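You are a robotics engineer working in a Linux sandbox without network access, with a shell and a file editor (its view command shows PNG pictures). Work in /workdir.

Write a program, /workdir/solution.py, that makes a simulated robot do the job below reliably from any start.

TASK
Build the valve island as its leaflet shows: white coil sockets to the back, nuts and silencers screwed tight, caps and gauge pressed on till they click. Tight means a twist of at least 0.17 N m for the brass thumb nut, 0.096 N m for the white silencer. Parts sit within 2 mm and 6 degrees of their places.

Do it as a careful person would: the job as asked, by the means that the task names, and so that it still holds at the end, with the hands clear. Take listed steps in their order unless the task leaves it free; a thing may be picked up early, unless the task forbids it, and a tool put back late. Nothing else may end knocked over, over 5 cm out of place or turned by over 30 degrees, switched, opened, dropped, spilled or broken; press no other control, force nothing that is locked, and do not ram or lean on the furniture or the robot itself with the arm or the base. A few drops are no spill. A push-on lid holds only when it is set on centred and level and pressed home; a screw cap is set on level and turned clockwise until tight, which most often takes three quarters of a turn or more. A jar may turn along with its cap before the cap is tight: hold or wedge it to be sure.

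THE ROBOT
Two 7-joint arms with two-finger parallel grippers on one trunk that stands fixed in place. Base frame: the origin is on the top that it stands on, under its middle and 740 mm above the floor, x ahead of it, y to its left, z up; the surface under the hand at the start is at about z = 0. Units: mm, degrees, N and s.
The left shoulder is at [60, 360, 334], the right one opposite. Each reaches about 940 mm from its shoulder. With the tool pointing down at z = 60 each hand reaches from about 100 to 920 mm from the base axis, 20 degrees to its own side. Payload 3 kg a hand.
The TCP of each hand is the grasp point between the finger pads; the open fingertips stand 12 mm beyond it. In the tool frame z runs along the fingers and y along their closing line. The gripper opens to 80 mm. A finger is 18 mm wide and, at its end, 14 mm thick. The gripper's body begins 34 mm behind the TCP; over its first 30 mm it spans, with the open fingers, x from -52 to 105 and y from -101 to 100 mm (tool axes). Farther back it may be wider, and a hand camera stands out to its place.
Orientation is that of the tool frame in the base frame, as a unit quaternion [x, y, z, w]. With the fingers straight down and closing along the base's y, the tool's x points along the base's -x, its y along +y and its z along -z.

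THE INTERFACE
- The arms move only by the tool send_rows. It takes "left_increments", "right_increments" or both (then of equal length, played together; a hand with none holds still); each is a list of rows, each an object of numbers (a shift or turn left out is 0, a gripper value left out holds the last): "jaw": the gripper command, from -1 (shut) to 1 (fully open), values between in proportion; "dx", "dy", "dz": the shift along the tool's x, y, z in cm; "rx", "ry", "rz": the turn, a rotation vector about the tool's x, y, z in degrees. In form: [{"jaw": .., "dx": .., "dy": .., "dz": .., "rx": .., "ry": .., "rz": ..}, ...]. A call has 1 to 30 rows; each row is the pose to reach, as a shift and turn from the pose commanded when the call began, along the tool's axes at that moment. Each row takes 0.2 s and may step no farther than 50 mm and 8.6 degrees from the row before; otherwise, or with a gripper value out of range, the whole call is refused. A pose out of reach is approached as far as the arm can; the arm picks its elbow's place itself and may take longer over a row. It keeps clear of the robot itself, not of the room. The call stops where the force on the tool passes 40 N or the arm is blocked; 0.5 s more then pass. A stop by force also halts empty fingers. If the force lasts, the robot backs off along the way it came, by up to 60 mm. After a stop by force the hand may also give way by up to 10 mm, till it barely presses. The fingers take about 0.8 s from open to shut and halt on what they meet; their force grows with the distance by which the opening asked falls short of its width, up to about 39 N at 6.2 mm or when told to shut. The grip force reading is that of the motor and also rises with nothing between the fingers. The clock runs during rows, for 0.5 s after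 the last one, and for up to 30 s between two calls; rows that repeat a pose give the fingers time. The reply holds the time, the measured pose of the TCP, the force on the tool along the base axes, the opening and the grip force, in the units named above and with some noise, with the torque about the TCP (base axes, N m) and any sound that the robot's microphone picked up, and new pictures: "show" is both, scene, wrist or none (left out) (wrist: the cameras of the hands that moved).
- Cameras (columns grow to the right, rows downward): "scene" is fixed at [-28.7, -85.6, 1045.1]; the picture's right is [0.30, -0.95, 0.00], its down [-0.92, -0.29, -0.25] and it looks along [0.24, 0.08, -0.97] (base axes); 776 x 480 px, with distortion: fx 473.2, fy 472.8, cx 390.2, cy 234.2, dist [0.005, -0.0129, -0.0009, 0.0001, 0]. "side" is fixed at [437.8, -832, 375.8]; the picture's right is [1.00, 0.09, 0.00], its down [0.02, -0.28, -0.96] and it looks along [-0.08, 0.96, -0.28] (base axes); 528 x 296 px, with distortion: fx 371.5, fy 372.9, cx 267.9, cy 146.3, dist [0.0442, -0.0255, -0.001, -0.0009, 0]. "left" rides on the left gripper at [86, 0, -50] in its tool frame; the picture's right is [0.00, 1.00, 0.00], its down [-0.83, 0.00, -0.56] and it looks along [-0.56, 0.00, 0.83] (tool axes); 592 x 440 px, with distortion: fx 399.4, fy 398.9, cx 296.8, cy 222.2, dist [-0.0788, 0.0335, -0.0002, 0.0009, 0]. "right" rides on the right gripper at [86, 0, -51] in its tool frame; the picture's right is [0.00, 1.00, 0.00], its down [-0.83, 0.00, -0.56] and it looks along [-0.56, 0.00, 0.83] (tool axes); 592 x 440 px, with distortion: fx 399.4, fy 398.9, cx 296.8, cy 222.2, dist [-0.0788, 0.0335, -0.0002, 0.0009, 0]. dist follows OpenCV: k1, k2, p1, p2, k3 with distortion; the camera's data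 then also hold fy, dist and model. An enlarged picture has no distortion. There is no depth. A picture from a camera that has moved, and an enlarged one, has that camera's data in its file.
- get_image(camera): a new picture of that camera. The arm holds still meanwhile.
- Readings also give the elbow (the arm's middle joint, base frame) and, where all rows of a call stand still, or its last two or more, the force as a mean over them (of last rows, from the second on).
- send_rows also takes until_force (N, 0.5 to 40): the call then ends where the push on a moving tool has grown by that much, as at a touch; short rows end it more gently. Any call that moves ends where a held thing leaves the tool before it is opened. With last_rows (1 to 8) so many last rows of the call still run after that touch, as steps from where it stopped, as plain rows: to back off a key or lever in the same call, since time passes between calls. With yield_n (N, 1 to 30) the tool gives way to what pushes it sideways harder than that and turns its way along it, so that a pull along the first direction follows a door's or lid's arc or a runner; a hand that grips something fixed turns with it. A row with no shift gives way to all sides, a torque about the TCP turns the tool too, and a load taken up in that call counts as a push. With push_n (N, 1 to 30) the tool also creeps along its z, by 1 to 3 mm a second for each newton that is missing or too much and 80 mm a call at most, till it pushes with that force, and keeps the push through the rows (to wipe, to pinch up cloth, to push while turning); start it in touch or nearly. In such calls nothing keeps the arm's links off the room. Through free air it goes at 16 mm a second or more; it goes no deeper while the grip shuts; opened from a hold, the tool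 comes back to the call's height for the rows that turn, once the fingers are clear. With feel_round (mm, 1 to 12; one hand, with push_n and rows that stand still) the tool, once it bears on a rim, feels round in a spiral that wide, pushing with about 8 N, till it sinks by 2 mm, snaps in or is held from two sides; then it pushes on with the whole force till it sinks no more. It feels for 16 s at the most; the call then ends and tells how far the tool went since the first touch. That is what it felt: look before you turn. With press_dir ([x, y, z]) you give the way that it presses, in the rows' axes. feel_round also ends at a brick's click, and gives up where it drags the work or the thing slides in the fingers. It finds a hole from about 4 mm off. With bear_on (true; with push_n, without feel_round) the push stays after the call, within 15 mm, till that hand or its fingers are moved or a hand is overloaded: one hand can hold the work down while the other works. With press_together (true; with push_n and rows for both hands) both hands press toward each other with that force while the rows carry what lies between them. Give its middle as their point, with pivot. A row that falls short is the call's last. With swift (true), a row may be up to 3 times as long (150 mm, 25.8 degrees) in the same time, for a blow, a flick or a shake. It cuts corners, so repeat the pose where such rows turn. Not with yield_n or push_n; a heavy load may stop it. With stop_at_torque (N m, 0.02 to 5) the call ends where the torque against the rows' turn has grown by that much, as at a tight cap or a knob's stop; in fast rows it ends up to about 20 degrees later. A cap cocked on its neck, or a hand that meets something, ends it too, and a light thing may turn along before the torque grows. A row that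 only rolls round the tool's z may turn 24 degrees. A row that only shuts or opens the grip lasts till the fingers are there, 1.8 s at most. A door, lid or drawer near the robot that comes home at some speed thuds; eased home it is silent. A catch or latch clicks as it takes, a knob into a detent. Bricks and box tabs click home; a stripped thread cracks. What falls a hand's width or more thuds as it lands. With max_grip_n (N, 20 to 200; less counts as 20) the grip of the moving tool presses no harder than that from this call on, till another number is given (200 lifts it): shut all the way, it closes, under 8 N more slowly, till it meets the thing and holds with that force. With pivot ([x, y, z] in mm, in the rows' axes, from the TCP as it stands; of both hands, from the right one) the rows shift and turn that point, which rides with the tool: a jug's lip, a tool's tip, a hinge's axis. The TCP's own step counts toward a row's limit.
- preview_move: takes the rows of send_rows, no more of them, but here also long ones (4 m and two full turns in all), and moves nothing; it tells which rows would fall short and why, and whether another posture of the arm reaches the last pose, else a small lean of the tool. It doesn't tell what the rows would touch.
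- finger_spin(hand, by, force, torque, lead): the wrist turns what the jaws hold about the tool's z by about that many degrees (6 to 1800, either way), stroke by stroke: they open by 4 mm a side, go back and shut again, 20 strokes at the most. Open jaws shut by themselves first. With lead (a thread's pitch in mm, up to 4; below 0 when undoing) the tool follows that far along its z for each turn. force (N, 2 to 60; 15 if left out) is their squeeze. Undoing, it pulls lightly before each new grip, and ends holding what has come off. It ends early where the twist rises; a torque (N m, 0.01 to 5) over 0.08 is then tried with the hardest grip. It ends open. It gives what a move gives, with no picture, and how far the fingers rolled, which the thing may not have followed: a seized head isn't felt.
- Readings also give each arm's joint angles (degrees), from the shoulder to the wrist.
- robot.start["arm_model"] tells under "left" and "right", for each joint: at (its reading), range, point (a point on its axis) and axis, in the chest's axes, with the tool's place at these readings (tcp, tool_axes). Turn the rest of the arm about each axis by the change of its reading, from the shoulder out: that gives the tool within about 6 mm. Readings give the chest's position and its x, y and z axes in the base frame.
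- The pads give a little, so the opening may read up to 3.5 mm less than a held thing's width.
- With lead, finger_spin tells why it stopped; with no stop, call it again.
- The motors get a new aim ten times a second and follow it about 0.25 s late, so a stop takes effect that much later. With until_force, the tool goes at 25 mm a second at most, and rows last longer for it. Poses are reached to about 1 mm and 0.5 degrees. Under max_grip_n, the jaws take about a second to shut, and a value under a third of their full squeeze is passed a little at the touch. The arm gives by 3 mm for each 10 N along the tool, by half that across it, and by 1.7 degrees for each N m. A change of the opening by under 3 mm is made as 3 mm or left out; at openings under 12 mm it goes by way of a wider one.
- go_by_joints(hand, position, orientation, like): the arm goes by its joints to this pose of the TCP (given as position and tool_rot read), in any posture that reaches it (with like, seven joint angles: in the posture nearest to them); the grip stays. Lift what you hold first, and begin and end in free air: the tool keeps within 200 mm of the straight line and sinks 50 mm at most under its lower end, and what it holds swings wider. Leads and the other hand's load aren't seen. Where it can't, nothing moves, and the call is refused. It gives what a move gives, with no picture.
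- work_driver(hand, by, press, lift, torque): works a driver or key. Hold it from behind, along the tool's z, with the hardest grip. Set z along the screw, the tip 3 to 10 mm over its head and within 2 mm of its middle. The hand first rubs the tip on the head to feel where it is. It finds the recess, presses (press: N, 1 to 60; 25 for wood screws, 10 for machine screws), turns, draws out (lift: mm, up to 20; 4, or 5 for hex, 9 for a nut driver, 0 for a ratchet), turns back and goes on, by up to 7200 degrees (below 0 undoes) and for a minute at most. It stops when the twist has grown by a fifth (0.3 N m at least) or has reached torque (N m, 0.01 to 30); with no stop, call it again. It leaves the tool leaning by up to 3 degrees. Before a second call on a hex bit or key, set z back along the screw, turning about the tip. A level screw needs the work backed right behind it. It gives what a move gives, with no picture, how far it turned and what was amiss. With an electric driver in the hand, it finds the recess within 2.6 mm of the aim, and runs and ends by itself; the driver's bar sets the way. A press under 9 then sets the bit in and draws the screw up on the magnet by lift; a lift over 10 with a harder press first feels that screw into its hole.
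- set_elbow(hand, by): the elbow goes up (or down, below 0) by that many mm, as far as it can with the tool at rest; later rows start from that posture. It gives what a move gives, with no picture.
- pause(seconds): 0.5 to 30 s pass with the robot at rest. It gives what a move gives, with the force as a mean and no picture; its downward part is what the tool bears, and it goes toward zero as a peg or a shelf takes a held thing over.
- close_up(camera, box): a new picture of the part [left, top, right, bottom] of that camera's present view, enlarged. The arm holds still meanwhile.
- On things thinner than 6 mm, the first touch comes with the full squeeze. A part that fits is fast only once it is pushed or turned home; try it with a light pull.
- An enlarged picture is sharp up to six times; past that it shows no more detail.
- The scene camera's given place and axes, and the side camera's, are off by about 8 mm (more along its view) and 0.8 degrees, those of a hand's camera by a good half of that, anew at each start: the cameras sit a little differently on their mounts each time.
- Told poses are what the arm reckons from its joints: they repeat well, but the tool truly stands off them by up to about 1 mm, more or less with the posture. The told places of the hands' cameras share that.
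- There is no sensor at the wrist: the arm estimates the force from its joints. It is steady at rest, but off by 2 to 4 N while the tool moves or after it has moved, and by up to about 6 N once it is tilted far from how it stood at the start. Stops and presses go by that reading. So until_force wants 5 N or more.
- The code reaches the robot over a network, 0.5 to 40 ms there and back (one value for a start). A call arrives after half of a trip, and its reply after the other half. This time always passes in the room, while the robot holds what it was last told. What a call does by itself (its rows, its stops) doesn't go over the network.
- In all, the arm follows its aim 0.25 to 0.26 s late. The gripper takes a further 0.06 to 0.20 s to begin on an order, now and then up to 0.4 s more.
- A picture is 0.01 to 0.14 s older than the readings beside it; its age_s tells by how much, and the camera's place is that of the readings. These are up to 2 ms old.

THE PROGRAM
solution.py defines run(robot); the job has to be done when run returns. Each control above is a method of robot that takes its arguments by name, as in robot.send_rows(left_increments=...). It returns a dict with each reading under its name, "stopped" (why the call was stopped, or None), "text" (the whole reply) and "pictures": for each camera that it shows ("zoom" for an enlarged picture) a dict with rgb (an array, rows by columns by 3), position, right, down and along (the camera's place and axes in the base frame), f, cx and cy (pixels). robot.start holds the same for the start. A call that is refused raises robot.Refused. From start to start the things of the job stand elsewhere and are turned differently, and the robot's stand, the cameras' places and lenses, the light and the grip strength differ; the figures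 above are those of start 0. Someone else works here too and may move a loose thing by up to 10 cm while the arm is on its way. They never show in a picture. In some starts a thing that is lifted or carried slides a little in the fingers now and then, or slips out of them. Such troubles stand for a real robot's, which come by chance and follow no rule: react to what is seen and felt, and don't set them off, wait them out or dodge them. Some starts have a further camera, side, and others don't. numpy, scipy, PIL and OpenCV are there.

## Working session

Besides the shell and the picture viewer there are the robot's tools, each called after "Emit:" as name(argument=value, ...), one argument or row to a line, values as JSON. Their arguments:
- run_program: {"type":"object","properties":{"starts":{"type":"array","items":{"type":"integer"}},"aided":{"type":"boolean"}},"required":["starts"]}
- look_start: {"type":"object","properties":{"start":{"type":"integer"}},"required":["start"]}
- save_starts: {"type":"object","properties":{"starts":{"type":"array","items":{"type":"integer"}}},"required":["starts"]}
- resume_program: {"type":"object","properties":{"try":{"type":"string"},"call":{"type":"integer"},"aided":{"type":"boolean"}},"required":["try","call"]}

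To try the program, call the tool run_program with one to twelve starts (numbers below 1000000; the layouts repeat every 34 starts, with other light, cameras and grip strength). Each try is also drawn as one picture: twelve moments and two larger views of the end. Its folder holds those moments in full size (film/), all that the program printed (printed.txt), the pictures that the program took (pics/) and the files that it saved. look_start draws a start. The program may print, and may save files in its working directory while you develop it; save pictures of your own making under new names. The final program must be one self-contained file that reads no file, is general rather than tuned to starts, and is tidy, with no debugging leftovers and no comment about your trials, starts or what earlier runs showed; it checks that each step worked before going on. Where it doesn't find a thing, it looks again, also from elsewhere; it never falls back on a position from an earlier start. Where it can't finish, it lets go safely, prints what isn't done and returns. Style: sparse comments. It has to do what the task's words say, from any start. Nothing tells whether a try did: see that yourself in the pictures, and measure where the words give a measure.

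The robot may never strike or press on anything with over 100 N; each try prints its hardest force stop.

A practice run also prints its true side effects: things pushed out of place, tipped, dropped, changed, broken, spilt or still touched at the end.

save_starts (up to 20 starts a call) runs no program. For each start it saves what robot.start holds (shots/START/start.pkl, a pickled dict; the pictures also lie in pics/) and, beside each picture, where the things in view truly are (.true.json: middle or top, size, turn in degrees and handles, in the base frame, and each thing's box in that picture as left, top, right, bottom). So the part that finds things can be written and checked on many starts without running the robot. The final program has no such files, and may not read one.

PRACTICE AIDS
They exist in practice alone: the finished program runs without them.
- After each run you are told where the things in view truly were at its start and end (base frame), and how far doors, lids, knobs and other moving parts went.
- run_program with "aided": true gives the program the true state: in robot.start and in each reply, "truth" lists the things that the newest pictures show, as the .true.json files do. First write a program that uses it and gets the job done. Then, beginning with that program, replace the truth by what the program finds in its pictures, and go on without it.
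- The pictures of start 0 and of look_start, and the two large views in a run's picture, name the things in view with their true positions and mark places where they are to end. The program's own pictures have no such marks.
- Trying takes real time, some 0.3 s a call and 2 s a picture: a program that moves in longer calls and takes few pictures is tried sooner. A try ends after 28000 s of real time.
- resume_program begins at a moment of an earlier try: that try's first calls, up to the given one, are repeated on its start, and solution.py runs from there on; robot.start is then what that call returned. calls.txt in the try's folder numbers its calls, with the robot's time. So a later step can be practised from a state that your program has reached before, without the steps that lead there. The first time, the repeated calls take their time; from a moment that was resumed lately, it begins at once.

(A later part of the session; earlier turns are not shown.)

```bash
cd /workdir; cat src/p0_head.py src/p1_kin.py src/p2_shapes.py
```

```text
"""Builds the valve island: seals, valves, bar, nuts, coils, caps, silencers, gauge."""
import copy
import itertools

import cv2
import numpy as np
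from scipy.optimize import least_squares
from scipy.spatial import ConvexHull, cKDTree
from scipy.spatial.transform import Rotation

cv2.setNumThreads(1)
HANDS = ("left", "right")
UP = np.array([0.0, 0.0, 1.0])


class Trouble(Exception):
    """A step did not work; the caller may try another way."""


# ---------------------------------------------------------------- poses

def pose(xyz=(0, 0, 0), rot=None):
    T = np.eye(4)
    T[:3, 3] = xyz
    if rot is not None:
        T[:3, :3] = rot
    return T


def shift(x=0.0, y=0.0, z=0.0):
    return pose((x, y, z))


def turn(axis, degrees):
    return pose(rot=Rotation.from_euler(axis, degrees, degrees=True).as_matrix())


def twist(v):
    """Pose from a shift (mm) and a rotation vector (degrees)."""
    return pose(v[:3], Rotation.from_rotvec(np.radians(v[3:6])).as_matrix())


def untwist(T):
    return np.r_[T[:3, 3], np.degrees(Rotation.from_matrix(T[:3, :3]).as_rotvec())]


def inv(T):
    return pose(-T[:3, :3].T @ T[:3, 3], T[:3, :3].T)


def apply(T, points):
    return np.asarray(points, float) @ T[:3, :3].T + T[:3, 3]


def unit(v):
    return v / np.sqrt((v * v).sum(-1, keepdims=True) + 1e-18)


def wrap(degrees, period=360.0):
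    return (degrees + period / 2) % period - period / 2


def yaw_of(T):
    return np.degrees(np.arctan2(T[1, 0], T[0, 0]))


def tilt_of(T):
    return np.degrees(np.arccos(np.clip(T[2, 2], -1, 1)))


def line_yaw(line):
    """The yaw of a tool that closes along this level line."""
    return np.degrees(np.arctan2(-line[0], line[1]))


def alike(A, B, mm, degrees):
    change = untwist(inv(A) @ B)
    return np.linalg.norm(change[:3]) < mm and np.linalg.norm(change[3:]) < degrees


def heading_of(T):
    return np.degrees(np.arctan2(T[1, 2], T[0, 2]))


def other(hand):
    return "left" if hand == "right" else "right"


DOWN = turn("y", 180)


# ---------------------------------------------------------------- arm model

def axis_rotations(axis, degrees):
    a = np.radians(degrees)[..., None, None]
    K = np.cross(np.eye(3), axis)
    return np.eye(3) + np.sin(a) * K + (1 - np.cos(a)) * (K @ K)


def angle_about(axis, u, v):
    """The turn about axis that takes u towards v."""
    along = (u @ axis) * (v @ axis)
    return np.degrees(np.arctan2(np.cross(u, v) @ axis, (u * v).sum(-1) - along))


def two_turns(a, b, u, v, branch):
    """Turns about a and b (at right angles) with Ra Rb u = v."""
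    ca, cb = v @ a, u @ b
    rest = (u * u).sum(-1) - ca ** 2 - cb ** 2
    side = branch * np.sqrt(np.maximum(rest, 0))
    mid = ca[:, None] * a + cb[:, None] * b + side[:, None] * np.cross(a, b)
    return angle_about(a, mid, v), angle_about(b, u, mid), rest > 0


def ball_row(a, b, radius, count):
    return [[*p, radius] for p in np.linspace(a, b, count)]


# Balls round the hand, in tool axes: body, camera, bracket, back plate, fingers.
HAND_BALLS = np.array(ball_row((0, -72, -68), (0, 72, -68), 36, 7)
                      + [[88, 0, -52, 22], [58, 0, -82, 14], [-36, 0, -68, 24]]
                      + ball_row((0, -30, -12), (0, 30, -12), 22, 3), float)
# The camera mast with its bracket, in the base frame.
MAST_BALLS = np.array([[0, 0, 20, 52], [0, 0, 75, 40]] + ball_row((-95, 0, 118), (38, 0, 118), 32, 5)
                      + ball_row((0, 0, 160), (0, 0, 900), 26, 22) + [[-60, 0, 900, 130]], float)


class Arm:
    """Kinematics of one arm, and balls that enclose its links."""

    def __init__(self, model, chest):
        self.limits, self.errors = np.array(model["range"], float), np.zeros(10)
        self.axes = unit(np.array(model["axis"], float) @ chest[:3, :3].T)
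        self.points = apply(chest, model["point"])
        self.tool = chest @ pose(model["tcp"], Rotation.from_matrix(np.array(model["tool_axes"]).T).as_matrix())
        # Restate the model with every joint at zero.
        links = self.links(-np.array(model["at"], float)[None])[0]
        self.axes = np.array([T[:3, :3] @ a for T, a in zip(links, self.axes)])
        self.points = np.array([apply(T, p) for T, p in zip(links, self.points)])
        self.tool = links[6] @ self.tool
        p, a = self.points, self.axes
        self.shoulder, self.wrist = p[1], p[5]
        fore = p[5] - unit(a[4]) * ((p[5] - p[3]) @ a[4])
        along = unit(p[5] - fore)
        on_tool = lambda *xyz: apply(self.tool, xyz)
        balls = [
            ball_row(p[1] - 190 * UP, p[1], 62, 4) + ball_row(p[1] - 65 * a[1], p[1] + 65 * a[1], 62, 2),
            ball_row(p[1] + 60 * UP, p[2] - 60 * UP, 60, 4),
            ball_row(p[3] - 50 * a[3], p[3] + 50 * a[3], 60, 3) + [[*p[2], 55]],
            ball_row(fore + 40 * along, fore + 170 * along, 58, 3),
            ball_row(fore + 220 * along - 40 * a[5], p[5] - 75 * a[5], 42, 4) + [[*p[5], 52]],
            ball_row(on_tool(0, 0, -245), on_tool(0, 0, -195), 48, 2),
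            ball_row(on_tool(0, 0, -165), on_tool(0, 0, -125), 46, 2) + [[*on_tool(0, -66, -128), 30],
                                                                        [*on_tool(0, 66, -128), 30]]
            + [[*on_tool(*b[:3]), b[3]] for b in HAND_BALLS]]
        self.link_of = np.array([i for i, row in enumerate(balls) for _ in row])
        balls = np.array([b for row in balls for b in row])
        self.centres, self.radii = balls[:, :3], balls[:, 3]
        foot = p[1] * (1, 1, 0)
        self.foot = np.array(ball_row(foot + (0, 0, 20), foot + (0, 0, 100), 72, 3)
                             + ball_row(foot + (-50, 0, 40), foot + (-95, 0, 30), 85, 2))

    def links(self, q):
        out, T = np.empty((len(q), 7, 4, 4)), np.eye(4)
        for i in range(7):
            step = np.tile(np.eye(4), (len(q), 1, 1))
            step[:, :3, :3] = axis_rotations(self.axes[i], q[:, i])
            step[:, :3, 3] = self.points[i] - step[:, :3, :3] @ self.points[i]
            out[:, i] = T = T @ step
        return out

    def tools(self, q):
        return self.links(np.atleast_2d(q))[:, 6] @ self.tool

    def bias(self, q):
        """What takes a told pose to the true one, given the errors learnt for the joints and the arm's place."""
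        told, true = self.tools([q, q + self.errors[:7]])
        return shift(*self.errors[7:]) @ true @ inv(told)

    def balls(self, q):
        T = self.links(np.atleast_2d(q))[:, self.link_of]
        return np.einsum("nbij,bj->nbi", T[..., :3, :3], self.centres) + T[..., :3, 3]

    def postures(self, T, step=4.0, margin=3.0):
        """All joint solutions for a tool pose, one family member per step of the last joint."""
        a, p = self.axes, self.points
        q7 = np.arange(self.limits[6, 0] + margin, self.limits[6, 1] - margin, step)
        R7 = axis_rotations(a[6], q7)
        whole = T @ inv(self.tool)
        seen = np.einsum("nij,j->ni", R7, apply(inv(whole), self.shoulder) - p[6]) + p[6] - self.wrist
        upper, lower = self.shoulder - p[3], self.wrist - p[3]
        lu, ll = np.linalg.norm(upper), np.linalg.norm(lower)
        cos = (lu ** 2 + ll ** 2 - (seen ** 2).sum(1)) / (2 * lu * ll)
        q4 = (angle_about(a[3], lower, upper) - np.degrees(np.arccos(np.clip(cos, -1, 1)))) % 360
        R4 = axis_rotations(a[3], q4)
        wanted = np.einsum("nji,j->ni", R4, upper) - lower
        found = []
        for wrist_branch in (1, -1):
            q5, q6, ok = two_turns(a[4], a[5], seen, wanted, wrist_branch)
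            rest = R4 @ axis_rotations(a[4], q5) @ axis_rotations(a[5], q6) @ R7
            R123 = whole[:3, :3] @ rest.transpose(0, 2, 1)
            for shoulder_branch in (1, -1):
                q1, q2, _ = two_turns(a[0], a[1], np.tile(a[2], (len(q7), 1)), R123 @ a[2], shoulder_branch)
                R3 = (axis_rotations(a[0], q1) @ axis_rotations(a[1], q2)).transpose(0, 2, 1) @ R123
                q3 = angle_about(a[2], a[1], R3 @ a[1])
                found.append(np.c_[q1, q2, q3, q4, q5, q6, q7][ok & (abs(cos) < 1)])
        q = np.vstack(found)
        return q[self.slack(q) > margin]

    def slack(self, q):
        return np.minimum(q - self.limits[:, 0], self.limits[:, 1] - q).min(-1)

    def own_gap(self, q, balls=None):
        """Least distance of the moving links to the arm's own foot and first links, and to the mast."""
        balls = self.balls(q) if balls is None else balls
        far, near = self.link_of >= 4, self.link_of <= 1
        gap = ball_gap(balls[:, far], self.radii[far], balls[:, near], self.radii[near])
        gap = np.minimum(gap, ball_gap(balls[:, far], self.radii[far], self.foot[:, :3], self.foot[:, 3]))
        hand, fore = np.arange(len(far)) >= len(far) - len(HAND_BALLS), (self.link_of == 3) | (self.link_of == 4)
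        gap = np.minimum(gap, ball_gap(balls[:, hand], self.radii[hand], balls[:, fore], self.radii[fore]) + 10)
        out = self.link_of >= 2
        return np.minimum(gap, ball_gap(balls[:, out], self.radii[out], MAST_BALLS[:, :3], MAST_BALLS[:, 3]))


def ball_gap(a, ra, b, rb):
    square = (a * a).sum(-1)[..., :, None] + (b * b).sum(-1)[..., None, :] - 2 * a @ np.swapaxes(b, -1, -2)
    return (np.sqrt(np.maximum(square, 0)) - ra[:, None] - rb).min((-1, -2))


# ---------------------------------------------------------------- shapes

def ring(diameter, count=24, start=0.0):
    a = np.radians(start + 360.0 * np.arange(count) / count)
    return diameter / 2 * np.c_[np.cos(a), np.sin(a)]


def oblong(width, depth, corner=0.0):
    signs = np.array([[1, 1], [-1, 1], [-1, -1], [1, -1]])
    half = np.array([width, depth]) / 2 - corner
    if not corner:
        return signs * half
    return np.vstack([s * (half + ring(2 * corner, 12)[:4]) for s in signs])


class Solid:
    """A convex piece: outlines stacked at their heights."""

    def __init__(self, layers, colour=None, at=(0, 0)):
        self.corners = np.vstack([np.c_[outline + at, np.full(len(outline), z)] for outline, z in layers])
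        self.colour = colour
        self.hull = ConvexHull(self.corners)
        self.planes = np.unique(self.hull.equations.round(5), axis=0)

    def edges(self, spacing):
        """Rows of point, step to the next point, and the normals of the two faces that meet there."""
        rows, normals = [], self.hull.equations[:, :3]
        for i, neighbours in enumerate(self.hull.neighbors):
            for k, j in enumerate(neighbours):
                if j > i and normals[i] @ normals[j] < 0.9995:
                    a, b = self.corners[np.delete(self.hull.simplices[i], k)]
                    n = max(1, round(np.linalg.norm(b - a) / spacing))
                    rows += [[a + (b - a) * (m + 0.5) / n, (b - a) / n, normals[i], normals[j]] for m in range(n)]
        return rows

    def skin(self, spacing):
        """Rows of point and normal, spread evenly over the faces."""
        a, b, c = self.corners[self.hull.simplices].transpose(1, 0, 2)
        area = np.cumsum(np.linalg.norm(np.cross(b - a, c - a), axis=1) / 2)
        n = np.arange(int(area[-1] / spacing ** 2) + 8) + 0.5
        face = np.searchsorted(area, n / len(n) * area[-1])
        r, s = np.sqrt(n * 0.7548777 % 1)[:, None], (n * 0.5698403 % 1)[:, None]
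        return np.stack([a[face] * (1 - r) + b[face] * r * (1 - s) + c[face] * r * s,
                         self.hull.equations[face, :3]], 1)


def prism(outline, low, high, colour=None, at=(0, 0)):
    return Solid([(outline, low), (outline, high)], colour, at)


def rod(diameter, low, high, colour=None, at=(0, 0), foot=0.0, tip=0.0):
    """A cylinder, with its ends bevelled by foot and tip."""
    layers = [(ring(diameter - 2 * foot), low), (ring(diameter), low + foot),
              (ring(diameter), high - tip), (ring(diameter - 2 * tip), high)]
    return Solid(layers, colour, at)


def hole(diameter, z, at=(0, 0), facing=1):
    """Edge rows of a dark round mark on a level face."""
    rim = np.c_[ring(diameter, 16), np.zeros(16)]
    return [[p + (*at, z), np.cross(UP, p) * np.pi / 8, facing * UP, facing * UP] for p in rim]


class Shape:
    """A thing made of solids and marks, with points along its edges and on its faces; faint is a tone
    whose edges hardly show."""

    def __init__(self, solids, holes=(), spacing=2.0, faint=""):
        self.solids, self.planes = solids, np.vstack([s.planes for s in solids])
        self.firsts = np.cumsum([0] + [len(s.planes) for s in solids[:-1]])
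        groups = [(s.edges(spacing), s.colour) for s in solids] + [(h, "hole") for h in holes]
        edges = np.array([row for rows, _ in groups for row in rows])
        tones = np.array([TONES.index(colour) for rows, colour in groups for _ in rows])
        keep = self.depth(edges[:, 0] + 0.3 * unit(edges[:, 2] + edges[:, 3])) > 0
        self.edges, self.edge_tones = edges[keep], tones[keep]
        self.edge_weights = np.array([0.25 if tone == faint else 1.0 for tone in TONES])[self.edge_tones]
        bend = (self.edges[:, 2] * self.edges[:, 3]).sum(1)
        end = abs(self.edges[:, 2:, 2]).max(1) > 0.99
        self.bevelled = end & (bend >= 0.5) & (bend < 0.8)
        self.sharp = (bend < 0.5) | self.bevelled | (self.edge_tones == TONES.index("hole"))
        skins = [s.skin(1.5 * spacing) for s in solids]
        skin = np.vstack(skins)
        tones = np.concatenate([np.full(len(k), TONES.index(s.colour)) for k, s in zip(skins, solids)])
        keep = self.depth(skin[:, 0] + 0.3 * skin[:, 1]) > 0
        for rows in holes:
            rim = np.array(rows)[:, 0]
            keep &= np.linalg.norm(skin[:, 0] - rim.mean(0), axis=1) > np.linalg.norm(rim[0] - rim.mean(0)) + 0.5
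        self.skin, self.skin_tones = skin[keep], tones[keep]
        self.corners = np.vstack([s.corners for s in solids])
        self.middle = (self.corners.min(0) + self.corners.max(0)) / 2
        self.radius = np.linalg.norm(self.corners - self.middle, axis=1).max()
        points = np.vstack([self.corners, self.edges[:, 0], self.skin[:, 0]])
        self.cloud = points[np.unique(np.floor(points / 3), axis=0, return_index=True)[1]]
        cell = max(self.radius / 4, 14)
        centres = (np.unique(np.floor(points / cell), axis=0) + 0.5) * cell
        self.cover = np.c_[centres, np.full(len(centres), 0.87 * cell)]

    def depth(self, points):
        """About the distance of each point from the shape; below zero inside."""
        return np.maximum.reduceat(points @ self.planes[:, :3].T + self.planes[:, 3], self.firsts, axis=-1).min(-1)

    def hides(self, points, eye):
        """Whether the shape lies between each point and the eye."""
        here = points @ self.planes[:, :3].T + self.planes[:, 3] + 0.15
        there = self.planes[:, :3] @ eye + self.planes[:, 3]
        t = here / (here - there + 1e-12)
        enter = np.maximum.reduceat(np.where(here > there, t, 0), self.firsts, axis=1)
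        leave = np.minimum.reduceat(np.where(here < there, t, 1), self.firsts, axis=1)
        return (np.maximum(enter, 0) < np.minimum(leave, 1)).any(1)


class Balls:
    """Part of the robot, as far as it blocks the view."""

    def __init__(self, centres, radii):
        self.centres, self.radii, self.cover = centres, radii, np.c_[centres, radii]

    def hides(self, points, eye):
        way, off = unit(points - eye), self.centres - eye
        along = way @ off.T
        return ((along > 0) & ((off * off).sum(1) - along ** 2 < self.radii ** 2)).any(1)
```

```bash
cd /workdir; cat src/p3_parts.py src/p6_rig.py src/p7_room.py
```

```text
# ---------------------------------------------------------------- the kit

TONES = [None, "hole", "black", "white", "orange", "red", "green", "blue", "brass", "yellow"]

# The island's frame has x to the right, y to the back and its origin on the manifold's top.
STATIONS = (-51.0, -17.0, 17.0, 51.0)
STUDS = ((-88.0, -15.0), (88.0, -15.0))
EXHAUSTS = ((128.0, -23.0), (128.0, 23.0))
GAUGE_PORT = (-128.0, 0.0)
PORTS = [(u, v) for u in STATIONS for v in (-9.0, 0.0, 9.0)]
DECK, RAILS, STEM_BACK = 28.0, 14.0, 13.0
IN_HOLDER = {"silencer": shift(), "gauge": shift(z=-10)}


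def through(diameter, height, at=(0, 0)):
    return [hole(diameter, height, at), hole(diameter, 0, at, -1)]


def valve(colour):
    return Shape([prism(oblong(22, 52), 0, 32, colour), rod(9, 32, 69, at=(0, STEM_BACK), tip=1.5)])


SHAPES = {
    "manifold": Shape([prism(oblong(300, 80, 1.5), -DECK, 0)]
                      + [rod(4, 0, 12, at=(u, v), tip=1.2) for u in STATIONS for v in (-19, 19)]
                      + [rod(6, 0, 55.5, at=p, tip=1) for p in STUDS],
                      [hole(6, 0, p) for p in PORTS] + [hole(10.4, 0, p) for p in EXHAUSTS]
                      + [hole(8.4, 0, GAUGE_PORT)], 4.0),
    "holder": Shape([prism(oblong(171, 40, 1.5), 0, 15)], [hole(9.6, 15, (x, 0)) for x in (-60.3, 0, 60.3)], 4.0),
    "fittings": Shape([prism(oblong(120, 12), -22, -6, at=(0, -46))]
                      + [prism(oblong(20, 116), -DECK, -21, at=(u, 0)) for u in (-110, 110)], (), 3.0),
    "rack": Shape([prism(oblong(208, 126), 0, 5, at=(0, 27)), prism(oblong(186, 30), 5, 13)], (), 4.0),
    "leaflet": Shape([Solid([(oblong(420, 195) + (0, 97.5), 0), (oblong(420, 4) + (0, 150.5), 257)])], (), 8.0),
    "finger": Shape([prism(oblong(18, 16), -8, 11, at=(0, 7)),
                     Solid([(oblong(18, 16) + (0, 7), -8), (oblong(22, 29) + (0, 14), -34)])]),
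    "seal": Shape([prism(oblong(22, 52, 2), 0, 5, "orange")],
                  [h for v in (-19, -9, 0, 9, 19) for h in through(4.8 if abs(v) > 9 else 5.7, 5, (0, v))]),
    "blue valve": valve("blue"),
    "red valve": valve("red"),
    "green valve": valve("green"),
    "block": Shape([prism(oblong(22, 52), 0, 32, "black")], [hole(4.8, 0, (0, v), -1) for v in (-19, 19)]),
    "bar": Shape([prism(oblong(198, 16, 2), 0, 8)], through(7, 8, (-88, 0)) + through(7, 8, (88, 0)), 3.0),
    "nut": Shape([rod(14, 0, 5, "brass"), rod(24.5, 5, 15, "brass")], through(6.2, 15)),
    "coil": Shape([prism(oblong(22, 24, 2), 0, 28, "black"), prism(oblong(16, 9, 1), 7, 23, "white", (0, 16.5))],
                  through(9.6, 28)),
    "cap": Shape([rod(18, 0, 14, "yellow", tip=1.5)], [hole(9, 0, facing=-1)]),
    "silencer": Shape([rod(10, -8, 0, "brass", foot=1.5), prism(ring(20.8, 6), 0, 7, "brass"),
                       rod(18, 7, 32, "white", tip=1.5)]),
    "gauge": Shape([rod(8, 0, 10.5, "brass", foot=1), rod(13.8, 10.5, 17, "brass"),
                    rod(40, 17, 36, "black", foot=1, tip=1), rod(35.5, 36, 36.4, "white")], faint="black"),
}

FLIP = turn("y", 180)
SIDES = [turn("y", 90), turn("y", -90)]
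ENDS = [turn("x", 90), turn("x", -90)]
ROUND = 1


class Kind:
    """What the parts of one name have in common: how many there are, the tones and patch sizes that give
    them away, the turn about their axis after which they are the same, and the ways they can have fallen."""

    def __init__(self, count, patches, period, fallen):
        self.count, self.patches, self.period, self.fallen = count, patches, period, fallen


KINDS = {
    "seal": Kind(4, {"orange": 26}, 180, []),
    "bar": Kind(1, {}, 180, []),
    "holder": Kind(1, {}, 180, []),
    "blue valve": Kind(1, {"blue": 30}, 360, SIDES + ENDS),
    "red valve": Kind(1, {"red": 30}, 360, SIDES + ENDS),
    "green valve": Kind(1, {"green": 30}, 360, SIDES + ENDS),
    "cap": Kind(3, {"yellow": 18}, ROUND, [FLIP, turn("y", 90)]),
    "nut": Kind(2, {"brass": 24}, ROUND, [FLIP, turn("y", 90)]),
    "silencer": Kind(2, {"brass": 10, "white": 18}, ROUND, [turn("y", 90) @ turn("z", 30), FLIP]),
    "gauge": Kind(1, {"white": 34, "black": 30}, ROUND, [FLIP, turn("y", 90), turn("y", 47)]),
    "coil": Kind(3, {"black": 20}, 360, [FLIP] + SIDES + ENDS),
    "block": Kind(1, {"black": 28}, 180, [FLIP, SIDES[0], ENDS[0]]),
}


class Thing:
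    def __init__(self, name, T, score=1.0, shape=None):
        self.name, self.T, self.score = name, T, score
        self.shape = shape or SHAPES[name]
        self.fitted = self.steady = self.attached = False
        self.doubts = 0

    @property
    def centre(self):
        return apply(self.T, self.shape.middle)

    @property
    def loose(self):
        return self.name in KINDS and not (self.fitted or self.attached)


def posed(things):
    return [(t.shape, t.T) for t in things]


def resting(shape, T, level):
    """T, raised or lowered until the shape just touches that level."""
    return shift(z=level - apply(T, shape.corners)[:, 2].min()) @ T


# ---------------------------------------------------------------- the robot

ROW_KEYS = ("dx", "dy", "dz", "rx", "ry", "rz")


def as_rows(hand, moves):
    return {hand + "_increments": [dict(zip(ROW_KEYS, (m * (0.1, 0.1, 0.1, 1, 1, 1)).tolist())) for m in moves]}


class Rig:
    """The robot's readings, and its moves in terms of base-frame poses."""

    def __init__(self, robot):
        self.robot, self.state = robot, dict(robot.start)
        chest = pose(self.state["chest position"], np.array(self.state["chest axes"]).T)
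        self.arms = {h: Arm(self.state["arm_model"][h], chest) for h in HANDS}
        self.cameras = {h: Camera(self.arms[h]) for h in HANDS}
        self.lenses = {h: View(self.state["pictures"][h], self.cameras[h]) for h in HANDS}
        self.pairs = {h: [(self.told(h), self.lenses[h].told)] for h in HANDS}
        for hand in HANDS:
            self.learn_mount(hand)
        self.sounds = []

    def call(self, control, **arguments):
        try:
            reply = getattr(self.robot, control)(**arguments)
        except self.robot.Refused as refusal:
            raise Trouble(f"{control} was refused: {refusal}")
        self.state.update(reply)
        if reply.get("heard"):
            self.sounds.append(str(reply["heard"]))
        return reply

    def told(self, hand):
        return pose(self.state[hand + "_position"], Rotation.from_quat(self.state[hand + "_tool_rot"]).as_matrix())

    def tool(self, hand):
        return self.arms[hand].bias(self.joints(hand)) @ self.told(hand)

    def learn_mount(self, hand):
        pairs, camera = self.pairs[hand], self.cameras[hand]
        first = inv(pairs[0][0]) @ pairs[0][1]

        def misses(x):
            return np.r_[0.1 * x[6:], np.ravel([untwist(inv(shift(*x[6:]) @ tool @ first @ twist(x)) @ eye)
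                                                for tool, eye in pairs])]

        x = least_squares(misses, np.zeros(9)).x
        camera.mount, camera.offset = first @ twist(x), x[6:]

    def joints(self, hand):
        return np.array(self.state[hand + "_joint angles"], float)

    def opening(self, hand):
        return float(self.state[hand + "_opening"])

    def moves(self, hand, goals, step, spin=8.0):
        """Shifts and turns in the tool's axes, one for each row, that lead in straight lines through the goals."""
        back, last, out = inv(self.tool(hand)), np.zeros(6), []
        for goal in goals:
            move = untwist(back @ goal)
            change = move - last
            count = int(np.ceil(max(np.linalg.norm(change[:3]) / step, np.linalg.norm(change[3:]) / spin, 0.1)))
            out += [last + change * (k + 1) / count for k in range(count)]
            last = move
        return out if len(out) <= 30 else self.moves(hand, goals, 1.2 * step, min(1.2 * spin, 24.0))

    def preview(self, hand, moves):
        """Why these moves would fall short, if they would."""
        text = self.call("preview_move", **as_rows(hand, moves))["text"]
        return text.partition("would fall short")[2]

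    def can_glide(self, hand, *goals):
        return not self.preview(hand, self.moves(hand, goals, 20))

    def glide(self, hand, *goals, step=20.0, **options):
        return self.call("send_rows", **as_rows(hand, self.moves(hand, goals, step)), **options)

    def jaws(self, hand, width):
        self.call("send_rows", **{hand + "_increments": [{"jaw": float(np.clip(width / 40 - 1, -1, 1))}]})

    def swing(self, hand, T, q):
        T = inv(self.arms[hand].bias(q)) @ T
        return self.call("go_by_joints", hand=hand, position=T[:3, 3].tolist(), like=q.tolist(),
                         orientation=Rotation.from_matrix(T[:3, :3]).as_quat().tolist())

    def bulk(self, joints, hand=None):
        """The robot as one posed shape, without the wrist of that hand."""
        balls = [MAST_BALLS]
        for side, arm in self.arms.items():
            links = np.c_[arm.balls(joints[side])[0], arm.radii]
            balls += [links[arm.link_of < 5] if side == hand else links, arm.foot]
        balls = np.vstack(balls)
        return Balls(balls[:, :3], balls[:, 3]), np.eye(4)

    def screens(self, hand, T, opening, joints):
        """What of the robot can block this hand's camera."""
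        fingers = [(SHAPES["finger"], T @ turn("z", a) @ shift(y=opening / 2)) for a in (0, 180)]
        return [self.bulk(joints, hand)] + fingers

    def look(self, hand):
        picture = self.call("get_image", camera=hand)["pictures"][hand]
        joints = {h: self.joints(h) for h in HANDS}
        screens = self.screens(hand, self.tool(hand), self.opening(hand), joints)
        view = View(picture, self.cameras[hand], joints[hand], screens)
        self.pairs[hand].append((self.told(hand), view.told))
        return view

    def gaze(self, hand, target, yaw, distance, slant):
        """The tool pose from which the camera sees target at that distance, slant degrees off the vertical."""
        R = turn("z", yaw) @ DOWN @ turn("y", 34 - slant)
        camera = R @ self.cameras[hand].mount
        return shift(*(target - distance * camera[:3, 2] - camera[:3, 3])) @ R


# ---------------------------------------------------------------- keeping clear

# Boxes in tool axes, as x, y and z ranges: body, back plate, camera, its bracket and the wrist.
BODY = np.array([[-23, 23, -101, 101, -58, -34], [-32, 32, -101, 101, -104, -58], [-52, -23, -25, 25, -90, -47],
                 [68, 96, -17, 17, -68, -32], [96, 105, -17, 17, -62, -40], [25, 70, -8, 8, -100, -58],
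                 [-48, 48, -48, 48, -260, -104], [-32, 32, -92, 92, -150, -104]], float)
BOX_CORNERS = np.array([[x, y, z] for x in (0, 1) for y in (2, 3) for z in (4, 5)])
WALL, WINDOW = 420.0, -810.0


def finger_boxes(opening):
    w = opening / 2
    one = np.array([[-9, 9, w, w + 14.5, -6, 12], [-10, 10, w, w + 21, -20, -6], [-11, 11, w, w + 28, -34, -20]])
    return np.vstack([one, one[:, [0, 1, 3, 2, 4, 5]] * (1, 1, -1, -1, 1, 1)])


def bounds(opening, load=None):
    """Boxes round the fingers, the rest of the hand, and a load that is given as a part and its pose there."""
    boxes = [finger_boxes(opening), BODY]
    if load:
        corners = apply(load[1], load[0].shape.corners)
        boxes.append(np.c_[corners.min(0), corners.max(0)].reshape(1, 6))
    return np.vstack(boxes)


class Room:
    """What stands on the bench, and ways for the arms to get about among it."""

    def __init__(self, rig):
        self.rig, self.things, self.island, self.table = rig, [], None, 0.0
        self.loads = dict.fromkeys(HANDS)
        self.parking, self.bases, self.slots = {}, {}, []
        for (hand, arm), side in zip(rig.arms.items(), (1, -1)):
            q = arm.postures(shift(320, 470 * side, 620) @ DOWN)
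            self.parking[hand] = q[np.argmin(np.abs(q[:, [0, 2, 4]]).sum(1))]
            self.bases[hand] = np.vstack([np.c_[arm.centres, arm.radii][:4], arm.foot])
        self.update()

    def update(self):
        """To be called when things have come, gone or moved."""
        clouds = [apply(t.T, t.shape.cloud) for t in self.things]
        self.cloud = np.vstack(clouds + [np.zeros((0, 3))])
        self.tree = cKDTree(self.cloud)
        self.tall = cKDTree(self.cloud[self.cloud[:, 2] > self.table + 60])

    def named(self, name):
        return [t for t in self.things if t.name == name]

    def others(self, *things):
        return [t for t in self.things if t not in things]

    def replace(self, old, new):
        self.things = self.others(*old) + list(new)
        self.update()

    def plane_gaps(self, points):
        gap = points[..., 2] - self.table
        if self.island is not None:
            local = apply(inv(self.island), points)
            gap = np.minimum(gap, np.minimum(WALL - local[..., 1], local[..., 0] - WINDOW))
        return gap

    def box_gaps(self, T, boxes, far=25.0):
        """Distances, up to far, from boxes in the axes of T to the things and to the table and walls."""
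        corners = apply(T, boxes[:, BOX_CORNERS])
        flat = self.plane_gaps(corners).min(1)
        low, high = corners.min((0, 1)) - far, corners.max((0, 1)) + far
        near = apply(inv(T), self.cloud[((self.cloud > low) & (self.cloud < high)).all(1)])
        gaps = np.full(len(boxes), far)
        for i, box in enumerate(boxes if len(near) else ()):
            out = np.maximum(box[::2] - near, near - box[1::2])
            out = out[out.max(1) < far]
            if len(out):
                gaps[i] = min(far, (np.linalg.norm(out.clip(0), axis=1) + out.max(1).clip(None, 0)).min())
        return gaps, flat

    def hand_gaps(self, T, opening):
        """The room round the fingers, round the rest of the hand, and under the fingertips."""
        gaps, flat = self.box_gaps(T, bounds(opening))
        return gaps[:6].min(), min(gaps[6:].min(), flat[6:].min()), flat[:6].min()

    def outward(self, T):
        """The level direction from the nearest of the mast and the arms' bases to T."""
        away = (T[:3, 3] - [0 * UP, *(arm.shoulder for arm in self.rig.arms.values())]) * (1, 1, 0)
        return unit(away[np.argmin(np.linalg.norm(away, axis=1))])

    def way_up(self, hand, q, T, boxes, least=45.0):
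        """Two poses that lead from T to over the island, straight up and then, where the arm is cramped, outward;
        and the posture at the second, if there is one."""
        low = apply(T, boxes[:, BOX_CORNERS])[..., 2].min()
        start, top = shift(z=least) @ T, shift(z=max(self.table + 130 - low, least)) @ T
        best, most = (start, top, None), -np.inf
        for aside in (0, 45, 90):
            high = shift(*aside * self.outward(T)) @ top
            way = np.linspace(start, high, 6)[1:] if aside else [high]
            if most < 15 and min(np.min(self.box_gaps(P, boxes)) for P in way) > 6:
                found = self.follow(hand, q, high)
                if found is not None and (spare := self.base_gaps(hand, found)[0]) > most:
                    best, most = (start, high, found), spare
        return best

    def base_gaps(self, hand, q):
        """By how much forearm and hand keep farther from the arms' bases than the robot itself insists on."""
        arm = self.rig.arms[hand]
        far = arm.link_of >= 3
        balls = arm.balls(q)[:, far]
        return np.min([ball_gap(balls, arm.radii[far], base[:, :3], base[:, 3]) - (35 if side == hand else 50)
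                       for side, base in self.bases.items()], axis=0)

    def arm_gaps(self, hand, q, beside=None):
        """The room round the arm's links in each posture, with the other arm parked or at beside."""
        arm, second = self.rig.arms[hand], self.rig.arms[other(hand)]
        balls = arm.balls(q)
        fixed = np.vstack([np.c_[second.balls(self.parking[other(hand)] if beside is None else beside)[0],
                                 second.radii], second.foot])
        gap = np.minimum(arm.own_gap(q, balls), ball_gap(balls, arm.radii, fixed[:, :3], fixed[:, 3]) - 10)
        links = (arm.link_of >= 2) & (arm.link_of <= 5)
        room = np.minimum(self.plane_gaps(balls[:, links]),
                          self.tall.query(balls[:, links], distance_upper_bound=150)[0]) - arm.radii[links]
        return np.minimum(gap, room.min(1) - 10)

    def postures(self, hand, T, least=0.0):
        """The postures that reach T with room to spare, and the cost of each, the cheapest first."""
        arm = self.rig.arms[hand]
        q = arm.postures(T, 6.0)
        if not len(q):
            return q, np.zeros(0)
        gap = self.arm_gaps(hand, q)
        cost = (12 * np.exp(-arm.slack(q) / 10) + 6 * np.exp(-(q[:, 3] - arm.limits[3, 0]) / 25)
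                + 8 * np.exp(-gap.clip(0) / 20) + 5 * np.exp(-self.base_gaps(hand, q).clip(-30) / 18)
                + (q[:, 2] / 60) ** 2 + (q[:, 4] / 70) ** 2 + 3 * (q[:, 5] < -10))
        order = [i for i in np.argsort(cost) if gap[i] > least]
        return q[order], cost[order]

    def follow(self, hand, q, T):
        """The posture for T that is nearest to q, if there is one close by."""
        found, cost = self.postures(hand, T)
        if len(found):
            change = np.linalg.norm(found - q, axis=1)
            best = np.argmin(change + 2 * cost)
            if change[best] < 70:
                return found[best]
        return None

    def leeway(self, hand, q):
        """For each posture, by how much the room round arm, hand and load passes what a swing needs."""
        boxes = bounds(self.rig.opening(hand), self.loads[hand])
        hands = np.array([np.min(self.box_gaps(T, boxes)) for T in self.rig.arms[hand].tools(q)])
        links = self.arm_gaps(hand, q, self.rig.joints(other(hand)))
        return np.array([hands - 18, links - 8, self.base_gaps(hand, q) - 10])

    def is_free(self, hand, a, b):
        q = np.linspace(a, b, int(np.abs(b - a).max() / 4) + 4)
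        spare = self.leeway(hand, q)
        way = np.linalg.norm(np.diff(self.rig.arms[hand].tools(q)[:, :3, 3], axis=0), axis=1).cumsum()
        way = np.r_[0, way]
        at_ends = np.minimum(spare[:, :1] + 0.1 * way, spare[:, -1:] + 0.1 * (way[-1] - way)) - 1
        return (spare >= np.minimum(0, at_ends)).all()

    def detours(self, hand, a, b):
        """Lists of postures to pass on the way from a to b, the shortest first."""
        arm = self.rig.arms[hand]
        yield []
        ends = [a, b]
        for lift, out in ((40, 0), (90, 0), (170, 0), (40, 60), (120, 110)):
            for i, q in enumerate((a, b)):
                T = arm.tools(q)[0]
                raised = self.follow(hand, q, shift(*out * self.outward(T) + lift * UP) @ T)
                ends[i] = ends[i] if raised is None else raised
            yield ends
        chance = np.random.default_rng(0)
        for attempt in range(60):
            middle = self.parking[hand] + chance.normal(0, 20, 7) * (attempt > 1)
            middle[6] = (a[6] + b[6]) / 2
            if arm.slack(middle) > 5:
                yield [middle] if attempt % 2 else [ends[0], middle, ends[1]]

    def route(self, hand, q, declined):
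        """The stops on a free way to the posture q, with none of the hops that were declined."""
        start = self.rig.joints(hand)
        for via in self.detours(hand, start, q):
            legs = [(a, b) for a, b in itertools.pairwise([start, *via, q]) if np.abs(b - a).max() > 0.5]
            stops = [p for a, b in legs for p in
                     np.linspace(a, b, int(np.abs((b - a) * (1, 1, 1, 1, 0.6, 0.8, 0.3)).max() / 50) + 2)[1:]]
            hops = [np.r_[hop] for hop in itertools.pairwise([start, *stops])]
            if all(np.abs(hop - old).max() > 8 for hop in hops for old in declined) \
                    and all(self.is_free(hand, a, b) for a, b in legs):
                return stops
        raise Trouble("there is no free way for the arm")

    def hop(self, hand, T, q):
        """One stretch of a way; False if the robot declines it."""
        rig = self.rig
        try:
            reply = rig.swing(hand, T, q)
        except Trouble:
            if not (alike(T, rig.tool(hand), 130, 45) and rig.can_glide(hand, T)):
                return False
            reply = rig.glide(hand, T, step=30)
        if reply["stopped"] or np.linalg.norm((rig.tool(hand) - T)[:3, 3]) > 8:
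            raise Trouble("the arm was stopped on its way")
        return True

    def travel(self, hand, q, T=None):
        """Swings the arm through free air to the posture q, which has the tool at T."""
        declined = []
        for _ in range(5):
            stops = self.route(hand, q, declined)
            for stop in stops:
                if not self.hop(hand, T if T is not None and stop is stops[-1] else
                                self.rig.arms[hand].tools(stop)[0], stop):
                    declined.append(np.r_[self.rig.joints(hand), stop])
                    break
            else:
                return
        raise Trouble("the robot declines all ways for the arm")

    def allows(self, hand, T):
        """Whether the robot itself counts this pose as clear of its body."""
        self.park(other(hand))
        fault = self.rig.preview(hand, [untwist(inv(self.rig.tool(hand)) @ T)])
        return not fault or "another posture" in fault

    def reach(self, hand, T):
        """Brings the tool to T, with the other arm parked."""
        q, cost = self.postures(hand, T)
        if not len(q):
            raise Trouble("out of reach")
        self.park(other(hand))
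        self.travel(hand, q[np.argmin(cost + np.linalg.norm(q - self.rig.joints(hand), axis=1) / 60)], T)

    def park(self, hand, within=12):
        if np.abs(self.rig.joints(hand) - self.parking[hand]).max() > within:
            self.travel(hand, self.parking[hand])
```

```bash
cd /workdir; cat src/pa_plan.py
```

```text
# ---------------------------------------------------------------- ways to take a part and put it down

X, Y, Z = np.eye(3)
# Where the pads go: a point of the part, the closing line (None for any line across its axis), the width
# there, and how far the fingertips pass the point. The first is the best.
VALVE_HOLDS = [((0, STEM_BACK, 48), None, 9, 10), ((0, 0, 18), Y, 52, 7), ((0, 0, 18), X, 22, 7)]
HOLDS = {
    "seal": [((0, 0, 2.5), Y, 52, 4.5), ((0, 0, 2.5), X, 22, 4.5)],
    "blue valve": VALVE_HOLDS,
    "red valve": VALVE_HOLDS,
    "green valve": VALVE_HOLDS,
    "block": [((0, 0, 21), Y, 52, 10), ((0, 0, 21), X, 22, 10)],
    "bar": [((x, 0, 4), Y, 16, 3) for x in (8, -8, 17, -17)],
    "nut": [((0, 0, 10), None, 24.5, 8)],
    "coil": [((0, 4.5, 18), Y, 33, 8), ((0, 0, 18), X, 22, 8)],
    "cap": [((0, 0, 8), None, 18, 6.5)],
    "silencer": [((0, 0, 24), None, 18, 8), ((0, 0, 28), None, 18, 5.5), ((0, 0, 12), Z, 40, 6)],
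    "gauge": [((0, 0, 27), None, 40, 6)],
}
PITCHES = range(-50, 71, 10)
TOUCH, LEAN = 9.0, 18.0


class Berth:
    """A place on a base for a part. The part meets its pins or its hole at the height entry over that place,
    and may be let go up to drop too high; sweep is the turn that the wrist must be able to make there."""

    fastened = False

    def __init__(self, name, T, base, entry=0.0, drop=1.5, sweep=0.0):
        self.name, self.T, self.base, self.entry, self.drop, self.sweep = name, T, base, entry, drop, sweep
        self.most_slant = 2.5 if sweep else 82

    def suits(self, part, T):
        """Whether the hand can bring the part here after taking it at T."""
        return tilt_of(self.T @ inv(part.T) @ T @ DOWN) <= self.most_slant

    def goals(self, held):
        """The poses that all count as this place, each with a cost, as far as the fingers close level there."""
        period, line = KINDS[self.name].period, (self.T @ inv(held))[:3, 1]
        if abs(line[2]) > 0.3:
            return []
        yaws = np.arange(0, 360, period)
        if period == ROUND:
            yaws = np.arange(0, 360, 15) + yaw_of(self.T) - line_yaw(line)
        return [(0.0, pose(self.T[:3, 3], (turn("z", yaw) @ self.T)[:3, :3])) for yaw in yaws]

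    def has(self, part):
        """Whether the part stands in this place already, home or not."""
        off = part.T[:3, 3] - self.T[:3, 3]
        return np.hypot(*off[:2]) < 2.5 and -3 < off[2] < self.entry + 1 and tilt_of(part.T) < 6

    def settled(self, goal):
        return goal

    def seat(self, worker, hand, T, stance):
        """Brings the load down to where it is let go; T is the tool's pose with the load at home."""
        height = worker.peck(hand, T, self.entry, stance.lift or -0.5, TOUCH)
        if height is not None and height > stance.lift + 2:
            worker.feel(hand, 10)
            height = (worker.rig.tool(hand) - T)[2, 3]
        return height is not None and height < max(self.entry - 4, stance.lift + 2)

    def fasten(self, worker, hand, part, T, stance):
        pass


class Rest:
    """A free spot where a part is to lie with its axis tilt degrees off the vertical, and toward heading if that
    is given. It may be let go a little short of that tilt, and then settles."""

    base, sweep, most_slant, fastened = None, 0.0, 82, False

    def __init__(self, name, spot, tilt, heading=None):
        self.name, self.spot, self.tilt, self.heading = name, spot, tilt, heading
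        self.drop = 7 if tilt == 0 and name in ("seal", "bar") else 4

    def suits(self, part, T):
        return bool(self.pitches(inv(T) @ part.T))

    def pitches(self, held):
        """Pairs of a pitch of the tool and of how far the part is from its tilt with it, the nearest first."""
        pitches = np.arange(-55, 76, 5)
        upward = np.sin(np.radians(pitches)) * held[0, 2] - np.cos(np.radians(pitches)) * held[2, 2]
        off = abs(np.degrees(np.arccos(upward.clip(-1, 1))) - self.tilt)
        return [(pitches[i], off[i]) for i in np.argsort(off + abs(pitches) / 100)[:9] if off[i] < LEAN]

    def lay(self, R):
        shape = SHAPES[self.name]
        return resting(shape, shift(*self.spot) @ pose(rot=R[:3, :3]) @ shift(*-shape.middle), self.spot[2])

    def goals(self, held):
        out = []
        for pitch, off in self.pitches(held):
            R = DOWN @ turn("y", pitch) @ held
            yaws = range(0, 360, 45) if self.heading is None else [self.heading - heading_of(R)]
            out += [(0.7 * off, self.lay(turn("z", yaw) @ R)) for yaw in yaws]
        return out

    def settled(self, goal):
        axis = np.cross(UP, goal[:3, 2])
        return self.lay(twist(np.r_[0, 0, 0, unit(axis) * (self.tilt - tilt_of(goal))]) @ goal)

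    def has(self, part):
        return False


class Stance:
    """A pose of the tool at a part, with the opening that has most room there and the arm's postures."""

    def __init__(self, T, lift, opening, cost):
        self.T, self.lift, self.opening, self.cost = T, lift, opening, cost
        self.q = self.high = self.q_high = self.granted = None


class Plan:
    def __init__(self, hand, part, hold, pick, berth, goal, place, cost):
        self.hand, self.part, self.hold, self.pick = hand, part, hold, pick
        self.berth, self.goal, self.place, self.cost = berth, goal, place, cost


class Planner:
    def __init__(self, room):
        self.room, self.failed, self.shifted = room, [], []
        self.memo, self.need, self.asks = {}, 0.9, True

    def grips(self, part):
        """Rows of cost, hold and tool pose, for all the ways to close the fingers level on the part."""
        out, axis = [], part.T[:3, 2]
        for rank, hold in enumerate(HOLDS[part.name]):
            point, line, _, depth = hold
            if line is None and abs(axis[2]) > 0.97:
                yaws = yaw_of(self.room.island if KINDS[part.name].period == ROUND else part.T) + np.arange(0, 360, 15)
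            else:
                line = np.cross(axis, UP) if line is None else part.T[:3, :3] @ line
                yaws = line_yaw(line) + np.array([0, 180]) if abs(line[2]) < 0.3 else ()
            for yaw, pitch in itertools.product(yaws, PITCHES):
                T = shift(*apply(part.T, point)) @ turn("z", yaw) @ DOWN @ turn("y", pitch) @ shift(z=depth - 12)
                out.append((2.0 * rank + abs(pitch) / 5, hold, T))
        return sorted(out, key=lambda grip: grip[0])

    def clearance(self, T, width, most):
        """A stance at T, or up to most above it, if the hand has room there."""
        room = self.room
        for lift in np.arange(0, most + 0.1, 1.0):
            at = shift(z=lift) @ T
            fingers, body, floor = room.hand_gaps(at, width + 5)
            short = self.need - min(fingers, floor, body - 3)
            if short <= 0:
                break
            if lift + short > most:
                return None
        else:
            return None
        sides = []
        for spare in (14, 9, 5):
            if room.hand_gaps(at, width + spare)[0] >= self.need:
                sides.append((min(room.hand_gaps(shift(z=3) @ at, width + spare)[0], spare / 2), width + spare))
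        side, opening = max(sides)
        return Stance(at, lift, opening, 12 * np.exp(-side / 1.5) + 6 * np.exp(-body / 6) + 0.4 * lift)

    def stance(self, hand, T, width, most, load=None, sweep=0.0):
        """The same, if this arm also gets there from above with that load."""
        key = (T.round(1) + 0.0).tobytes(), width, most, sweep
        if key not in self.memo:
            self.memo[key] = self.clearance(T, width, most)
        if (hand, key) not in self.memo:
            self.memo[hand, key] = self.memo[key] and self.posture(hand, copy.copy(self.memo[key]), load, sweep)
        return self.memo[hand, key]

    def posture(self, hand, stance, load, sweep):
        room, arm, T = self.room, self.room.rig.arms[hand], stance.T
        failures = [F for h, F in self.failed if h == hand and alike(F, T, 20, 25)]
        if sum(alike(F, T, 8, 6) for F in failures) > 1:
            return None
        for angle in np.linspace(0, sweep, int(sweep / 15) + 1)[1:]:
            fingers, body, _ = room.hand_gaps(T @ turn("z", angle), stance.opening)
            if min(fingers, body - 3) < self.need:
                return None
        q, cost = room.postures(hand, T)
        if sweep and len(q):
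            ends = q + sweep * np.eye(7)[6] * np.sign(arm.axes[6] @ arm.tool[:3, 2])
            keep = (arm.slack(ends) > 8) & (room.arm_gaps(hand, ends) > 0)
            q, cost = q[keep], cost[keep]
        if not len(q):
            return None
        stance.q, stance.cost = q[0], stance.cost + cost[0] + 9 * len(failures)
        _, stance.high, stance.q_high = room.way_up(hand, q[0], T, bounds(stance.opening, load))
        return None if stance.q_high is None else stance

    def granted(self, hand, stance):
        """Near the arms' bases the robot has the last word on what is in reach."""
        if stance.granted is None:
            near = self.room.base_gaps(hand, np.array([stance.q, stance.q_high])) < 25
            stance.granted = not self.asks or all(
                self.room.allows(hand, T) for T, ask in zip((stance.T, stance.high), near) if ask)
        return stance.granted

    def put(self, hand, held, width, berth, limit=np.inf):
        """The cheapest way under that limit to bring a part that is so held to the berth: cost, goal and stance."""
        best, load = (limit, None, None), (Thing(berth.name, None), held)
        for cost, goal in berth.goals(held):
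            T = goal @ inv(held)
            slant = tilt_of(T @ DOWN)
            cost += slant / 8
            if slant <= berth.most_slant and cost + 1 < best[0]:
                stance = self.stance(hand, T, width, berth.drop, load, berth.sweep)
                if stance and cost + stance.cost < best[0] and self.granted(hand, stance):
                    best = (cost + stance.cost, goal, stance)
        return best

    def put_held(self, hand, held, width, berth):
        """The same for a part that is in the hand already, if need be with no room to spare."""
        for self.need, self.asks in ((0.9, True), (-0.8, True), (-0.8, False)):
            self.memo = {}
            _, goal, stance = self.put(hand, held, width, berth)
            if stance:
                return goal, stance
        raise Trouble(f"no way to set the {berth.name} down")

    def plan(self, part, berth):
        """The cheapest way to take the part to the berth in one move, if there is any."""
        best, least = None, np.inf
        in_place = berth.fastened and berth.has(part)
        for base, hold, T in self.grips(part):
            if least < base + 4:
                break
            for hand in HANDS if berth.suits(part, T) else ():
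                pick = self.stance(hand, T, hold[2], 5.0, None, berth.sweep * in_place)
                if pick and base + pick.cost < least and self.granted(hand, pick):
                    cost, goal, place = (0, part.T, pick) if in_place else \
                        self.put(hand, inv(pick.T) @ part.T, hold[2], berth, least - base - pick.cost)
                    if place and (cost := cost + base + pick.cost + np.abs(place.q - pick.q).max() / 60) < least:
                        best, least = Plan(hand, part, hold, pick, berth, goal, place, cost), cost
        return best

    def free_spots(self, part):
        """Points of the bench with room all round, in easy reach, the best first."""
        room = self.room
        spots = np.array([(x, y, room.table) for x in range(200, 521, 20) for y in range(-420, 561, 20)], float)
        local = apply(inv(room.island), spots)
        spots = spots[(abs(local[:, 0]) < 380) & (local[:, 1] < 160)]
        flat = np.vstack([apply(t.T, t.shape.cloud)[:, :2] for t in room.others(part)])
        free = cKDTree(flat).query(spots[:, :2])[0] - part.shape.radius
        merit = np.minimum(free, 70) - np.linalg.norm((spots - (400, room.island[1, 3] / 2, 0)) * (2, 1, 0), axis=1) / 12
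        out = []
        for i in np.argsort(-merit):
            if free[i] > 15 and all(np.linalg.norm(spots[i] - p) > 90 for p in out):
                out.append(spots[i])
        return out[:6]

    def stands(self, part, berth=None):
        """Where the part can be stood upright to be taken anew."""
        room, name = self.room, part.name
        stands = [Berth(name, T, None) for T in room.slots if name == "seal"]
        if name in IN_HOLDER:
            stands += [Berth(name, holder.T @ shift(x, 0, 15) @ IN_HOLDER[name], holder, 8 + 2 * (name == "gauge"), 2)
                       for holder in room.named("holder") for x in (0, -60.3, 60.3)]
            if berth and berth.sweep:
                stands.append(Berth(name, shift(z=berth.loose) @ berth.T, berth.base, berth.entry - berth.loose, 0))
        stands = [stand for stand in stands if not stand.has(part) and not any(
            overlap(Thing(name, stand.T), t) for t in room.others(stand.base, part) if t.name in KINDS)]
        return stands if name in IN_HOLDER else stands + [Rest(name, spot, 0) for spot in self.free_spots(part)[:4]]

    def beds(self, part, tilt):
        """Where the part can be laid with that tilt, those with the most room along its axis first."""
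        tree = cKDTree(np.vstack([apply(t.T, t.shape.cloud)[:, :2] for t in self.room.others(part)]))
        ranked = []
        for spot, heading in itertools.product(self.free_spots(part), range(0, 360, 30)):
            lane = apply(shift(*spot) @ turn("z", heading), np.linspace((-40, 0, 0), (120, 0, 0), 9))
            merit = min(tree.query(lane[:, :2])[0].min(), 50) + min(lane[2:, 0].min() - 300, 0) / 5
            ranked.append((merit + 6 * np.cos(np.radians(heading - 225)), Rest(part.name, spot, tilt, heading)))
        return [rest for _, rest in sorted(ranked, key=lambda r: -r[0])[:30]]

    def upright(self, part, berth):
        """A move to the berth, or else to where the part stands ready for it."""
        if plan := self.plan(part, berth):
            return plan
        plans = filter(None, (self.plan(part, stand) for stand in self.stands(part, berth)))
        if part.name in IN_HOLDER:
            return min(plans, key=lambda plan: plan.cost, default=None)
        return next((plan for plan in plans if self.leads_on(plan, self.plan, berth)), None)

    def forget(self):
        self.memo, self.need = {}, 0.9

    def approach(self, part, berth):
        """The next move for a part that cannot go to the berth at once."""
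        plan = self.upright(part, berth)
        if plan or tilt_of(part.T) < 20:
            return plan
        tilts = [90] if tilt_of(part.T) > 120 else []
        fallback = None
        for tilt in tilts + [round(tilt_of(part.T))]:
            for bed in self.beds(part, tilt):
                if plan := self.plan(part, bed):
                    if tilt > 120 or self.leads_on(plan, self.upright, berth):
                        return plan
                    if fallback is None and np.linalg.norm(bed.spot - part.centre) > 60:
                        fallback = plan
        return fallback

    def leads_on(self, plan, way, berth):
        """Whether that way to the berth is open once the plan has been carried out."""
        room, memo, there = self.room, self.memo, Thing(plan.part.name, plan.berth.settled(plan.goal))
        room.replace([plan.part], [there])
        self.forget()
        try:
            return way(there, berth) is not None
        finally:
            room.replace([there], [plan.part])
            self.memo = memo

    def make_room(self, part, berth):
        """A move that takes a loose neighbour of the part or of the berth out of the way."""
        def distance(thing):
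            return min(np.linalg.norm(thing.centre - part.centre), np.linalg.norm(thing.centre - berth.T[:3, 3]) + 40)

        loose = [t for t in self.room.others(part) if t.loose and t.name in HOLDS and t.name not in ("seal", "bar")]
        for thing in sorted((t for t in loose if distance(t) < 130 and t not in self.shifted), key=distance):
            rests = self.stands(thing) if tilt_of(thing.T) < 20 else self.beds(thing, round(tilt_of(thing.T)))[:4]
            for rest in rests:
                if (plan := self.plan(thing, rest)) and distance(Thing(thing.name, plan.goal)) > distance(thing) + 30:
                    self.shifted.append(thing)
                    return plan
        return None

    def next_move(self, parts, berth):
        parts = sorted(parts, key=lambda t: tilt_of(t.T))
        for self.asks, ways in ((True, [self.approach]), (False, [self.approach, self.make_room])):
            self.forget()
            plans = [plan for part in parts if (plan := self.plan(part, berth))]
            if plans:
                return min(plans, key=lambda plan: plan.cost - 100 * berth.has(plan.part))
            for way, part in itertools.product(ways, parts):
                if not part.attached and (plan := way(part, berth)):
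                    return plan
        return None
```

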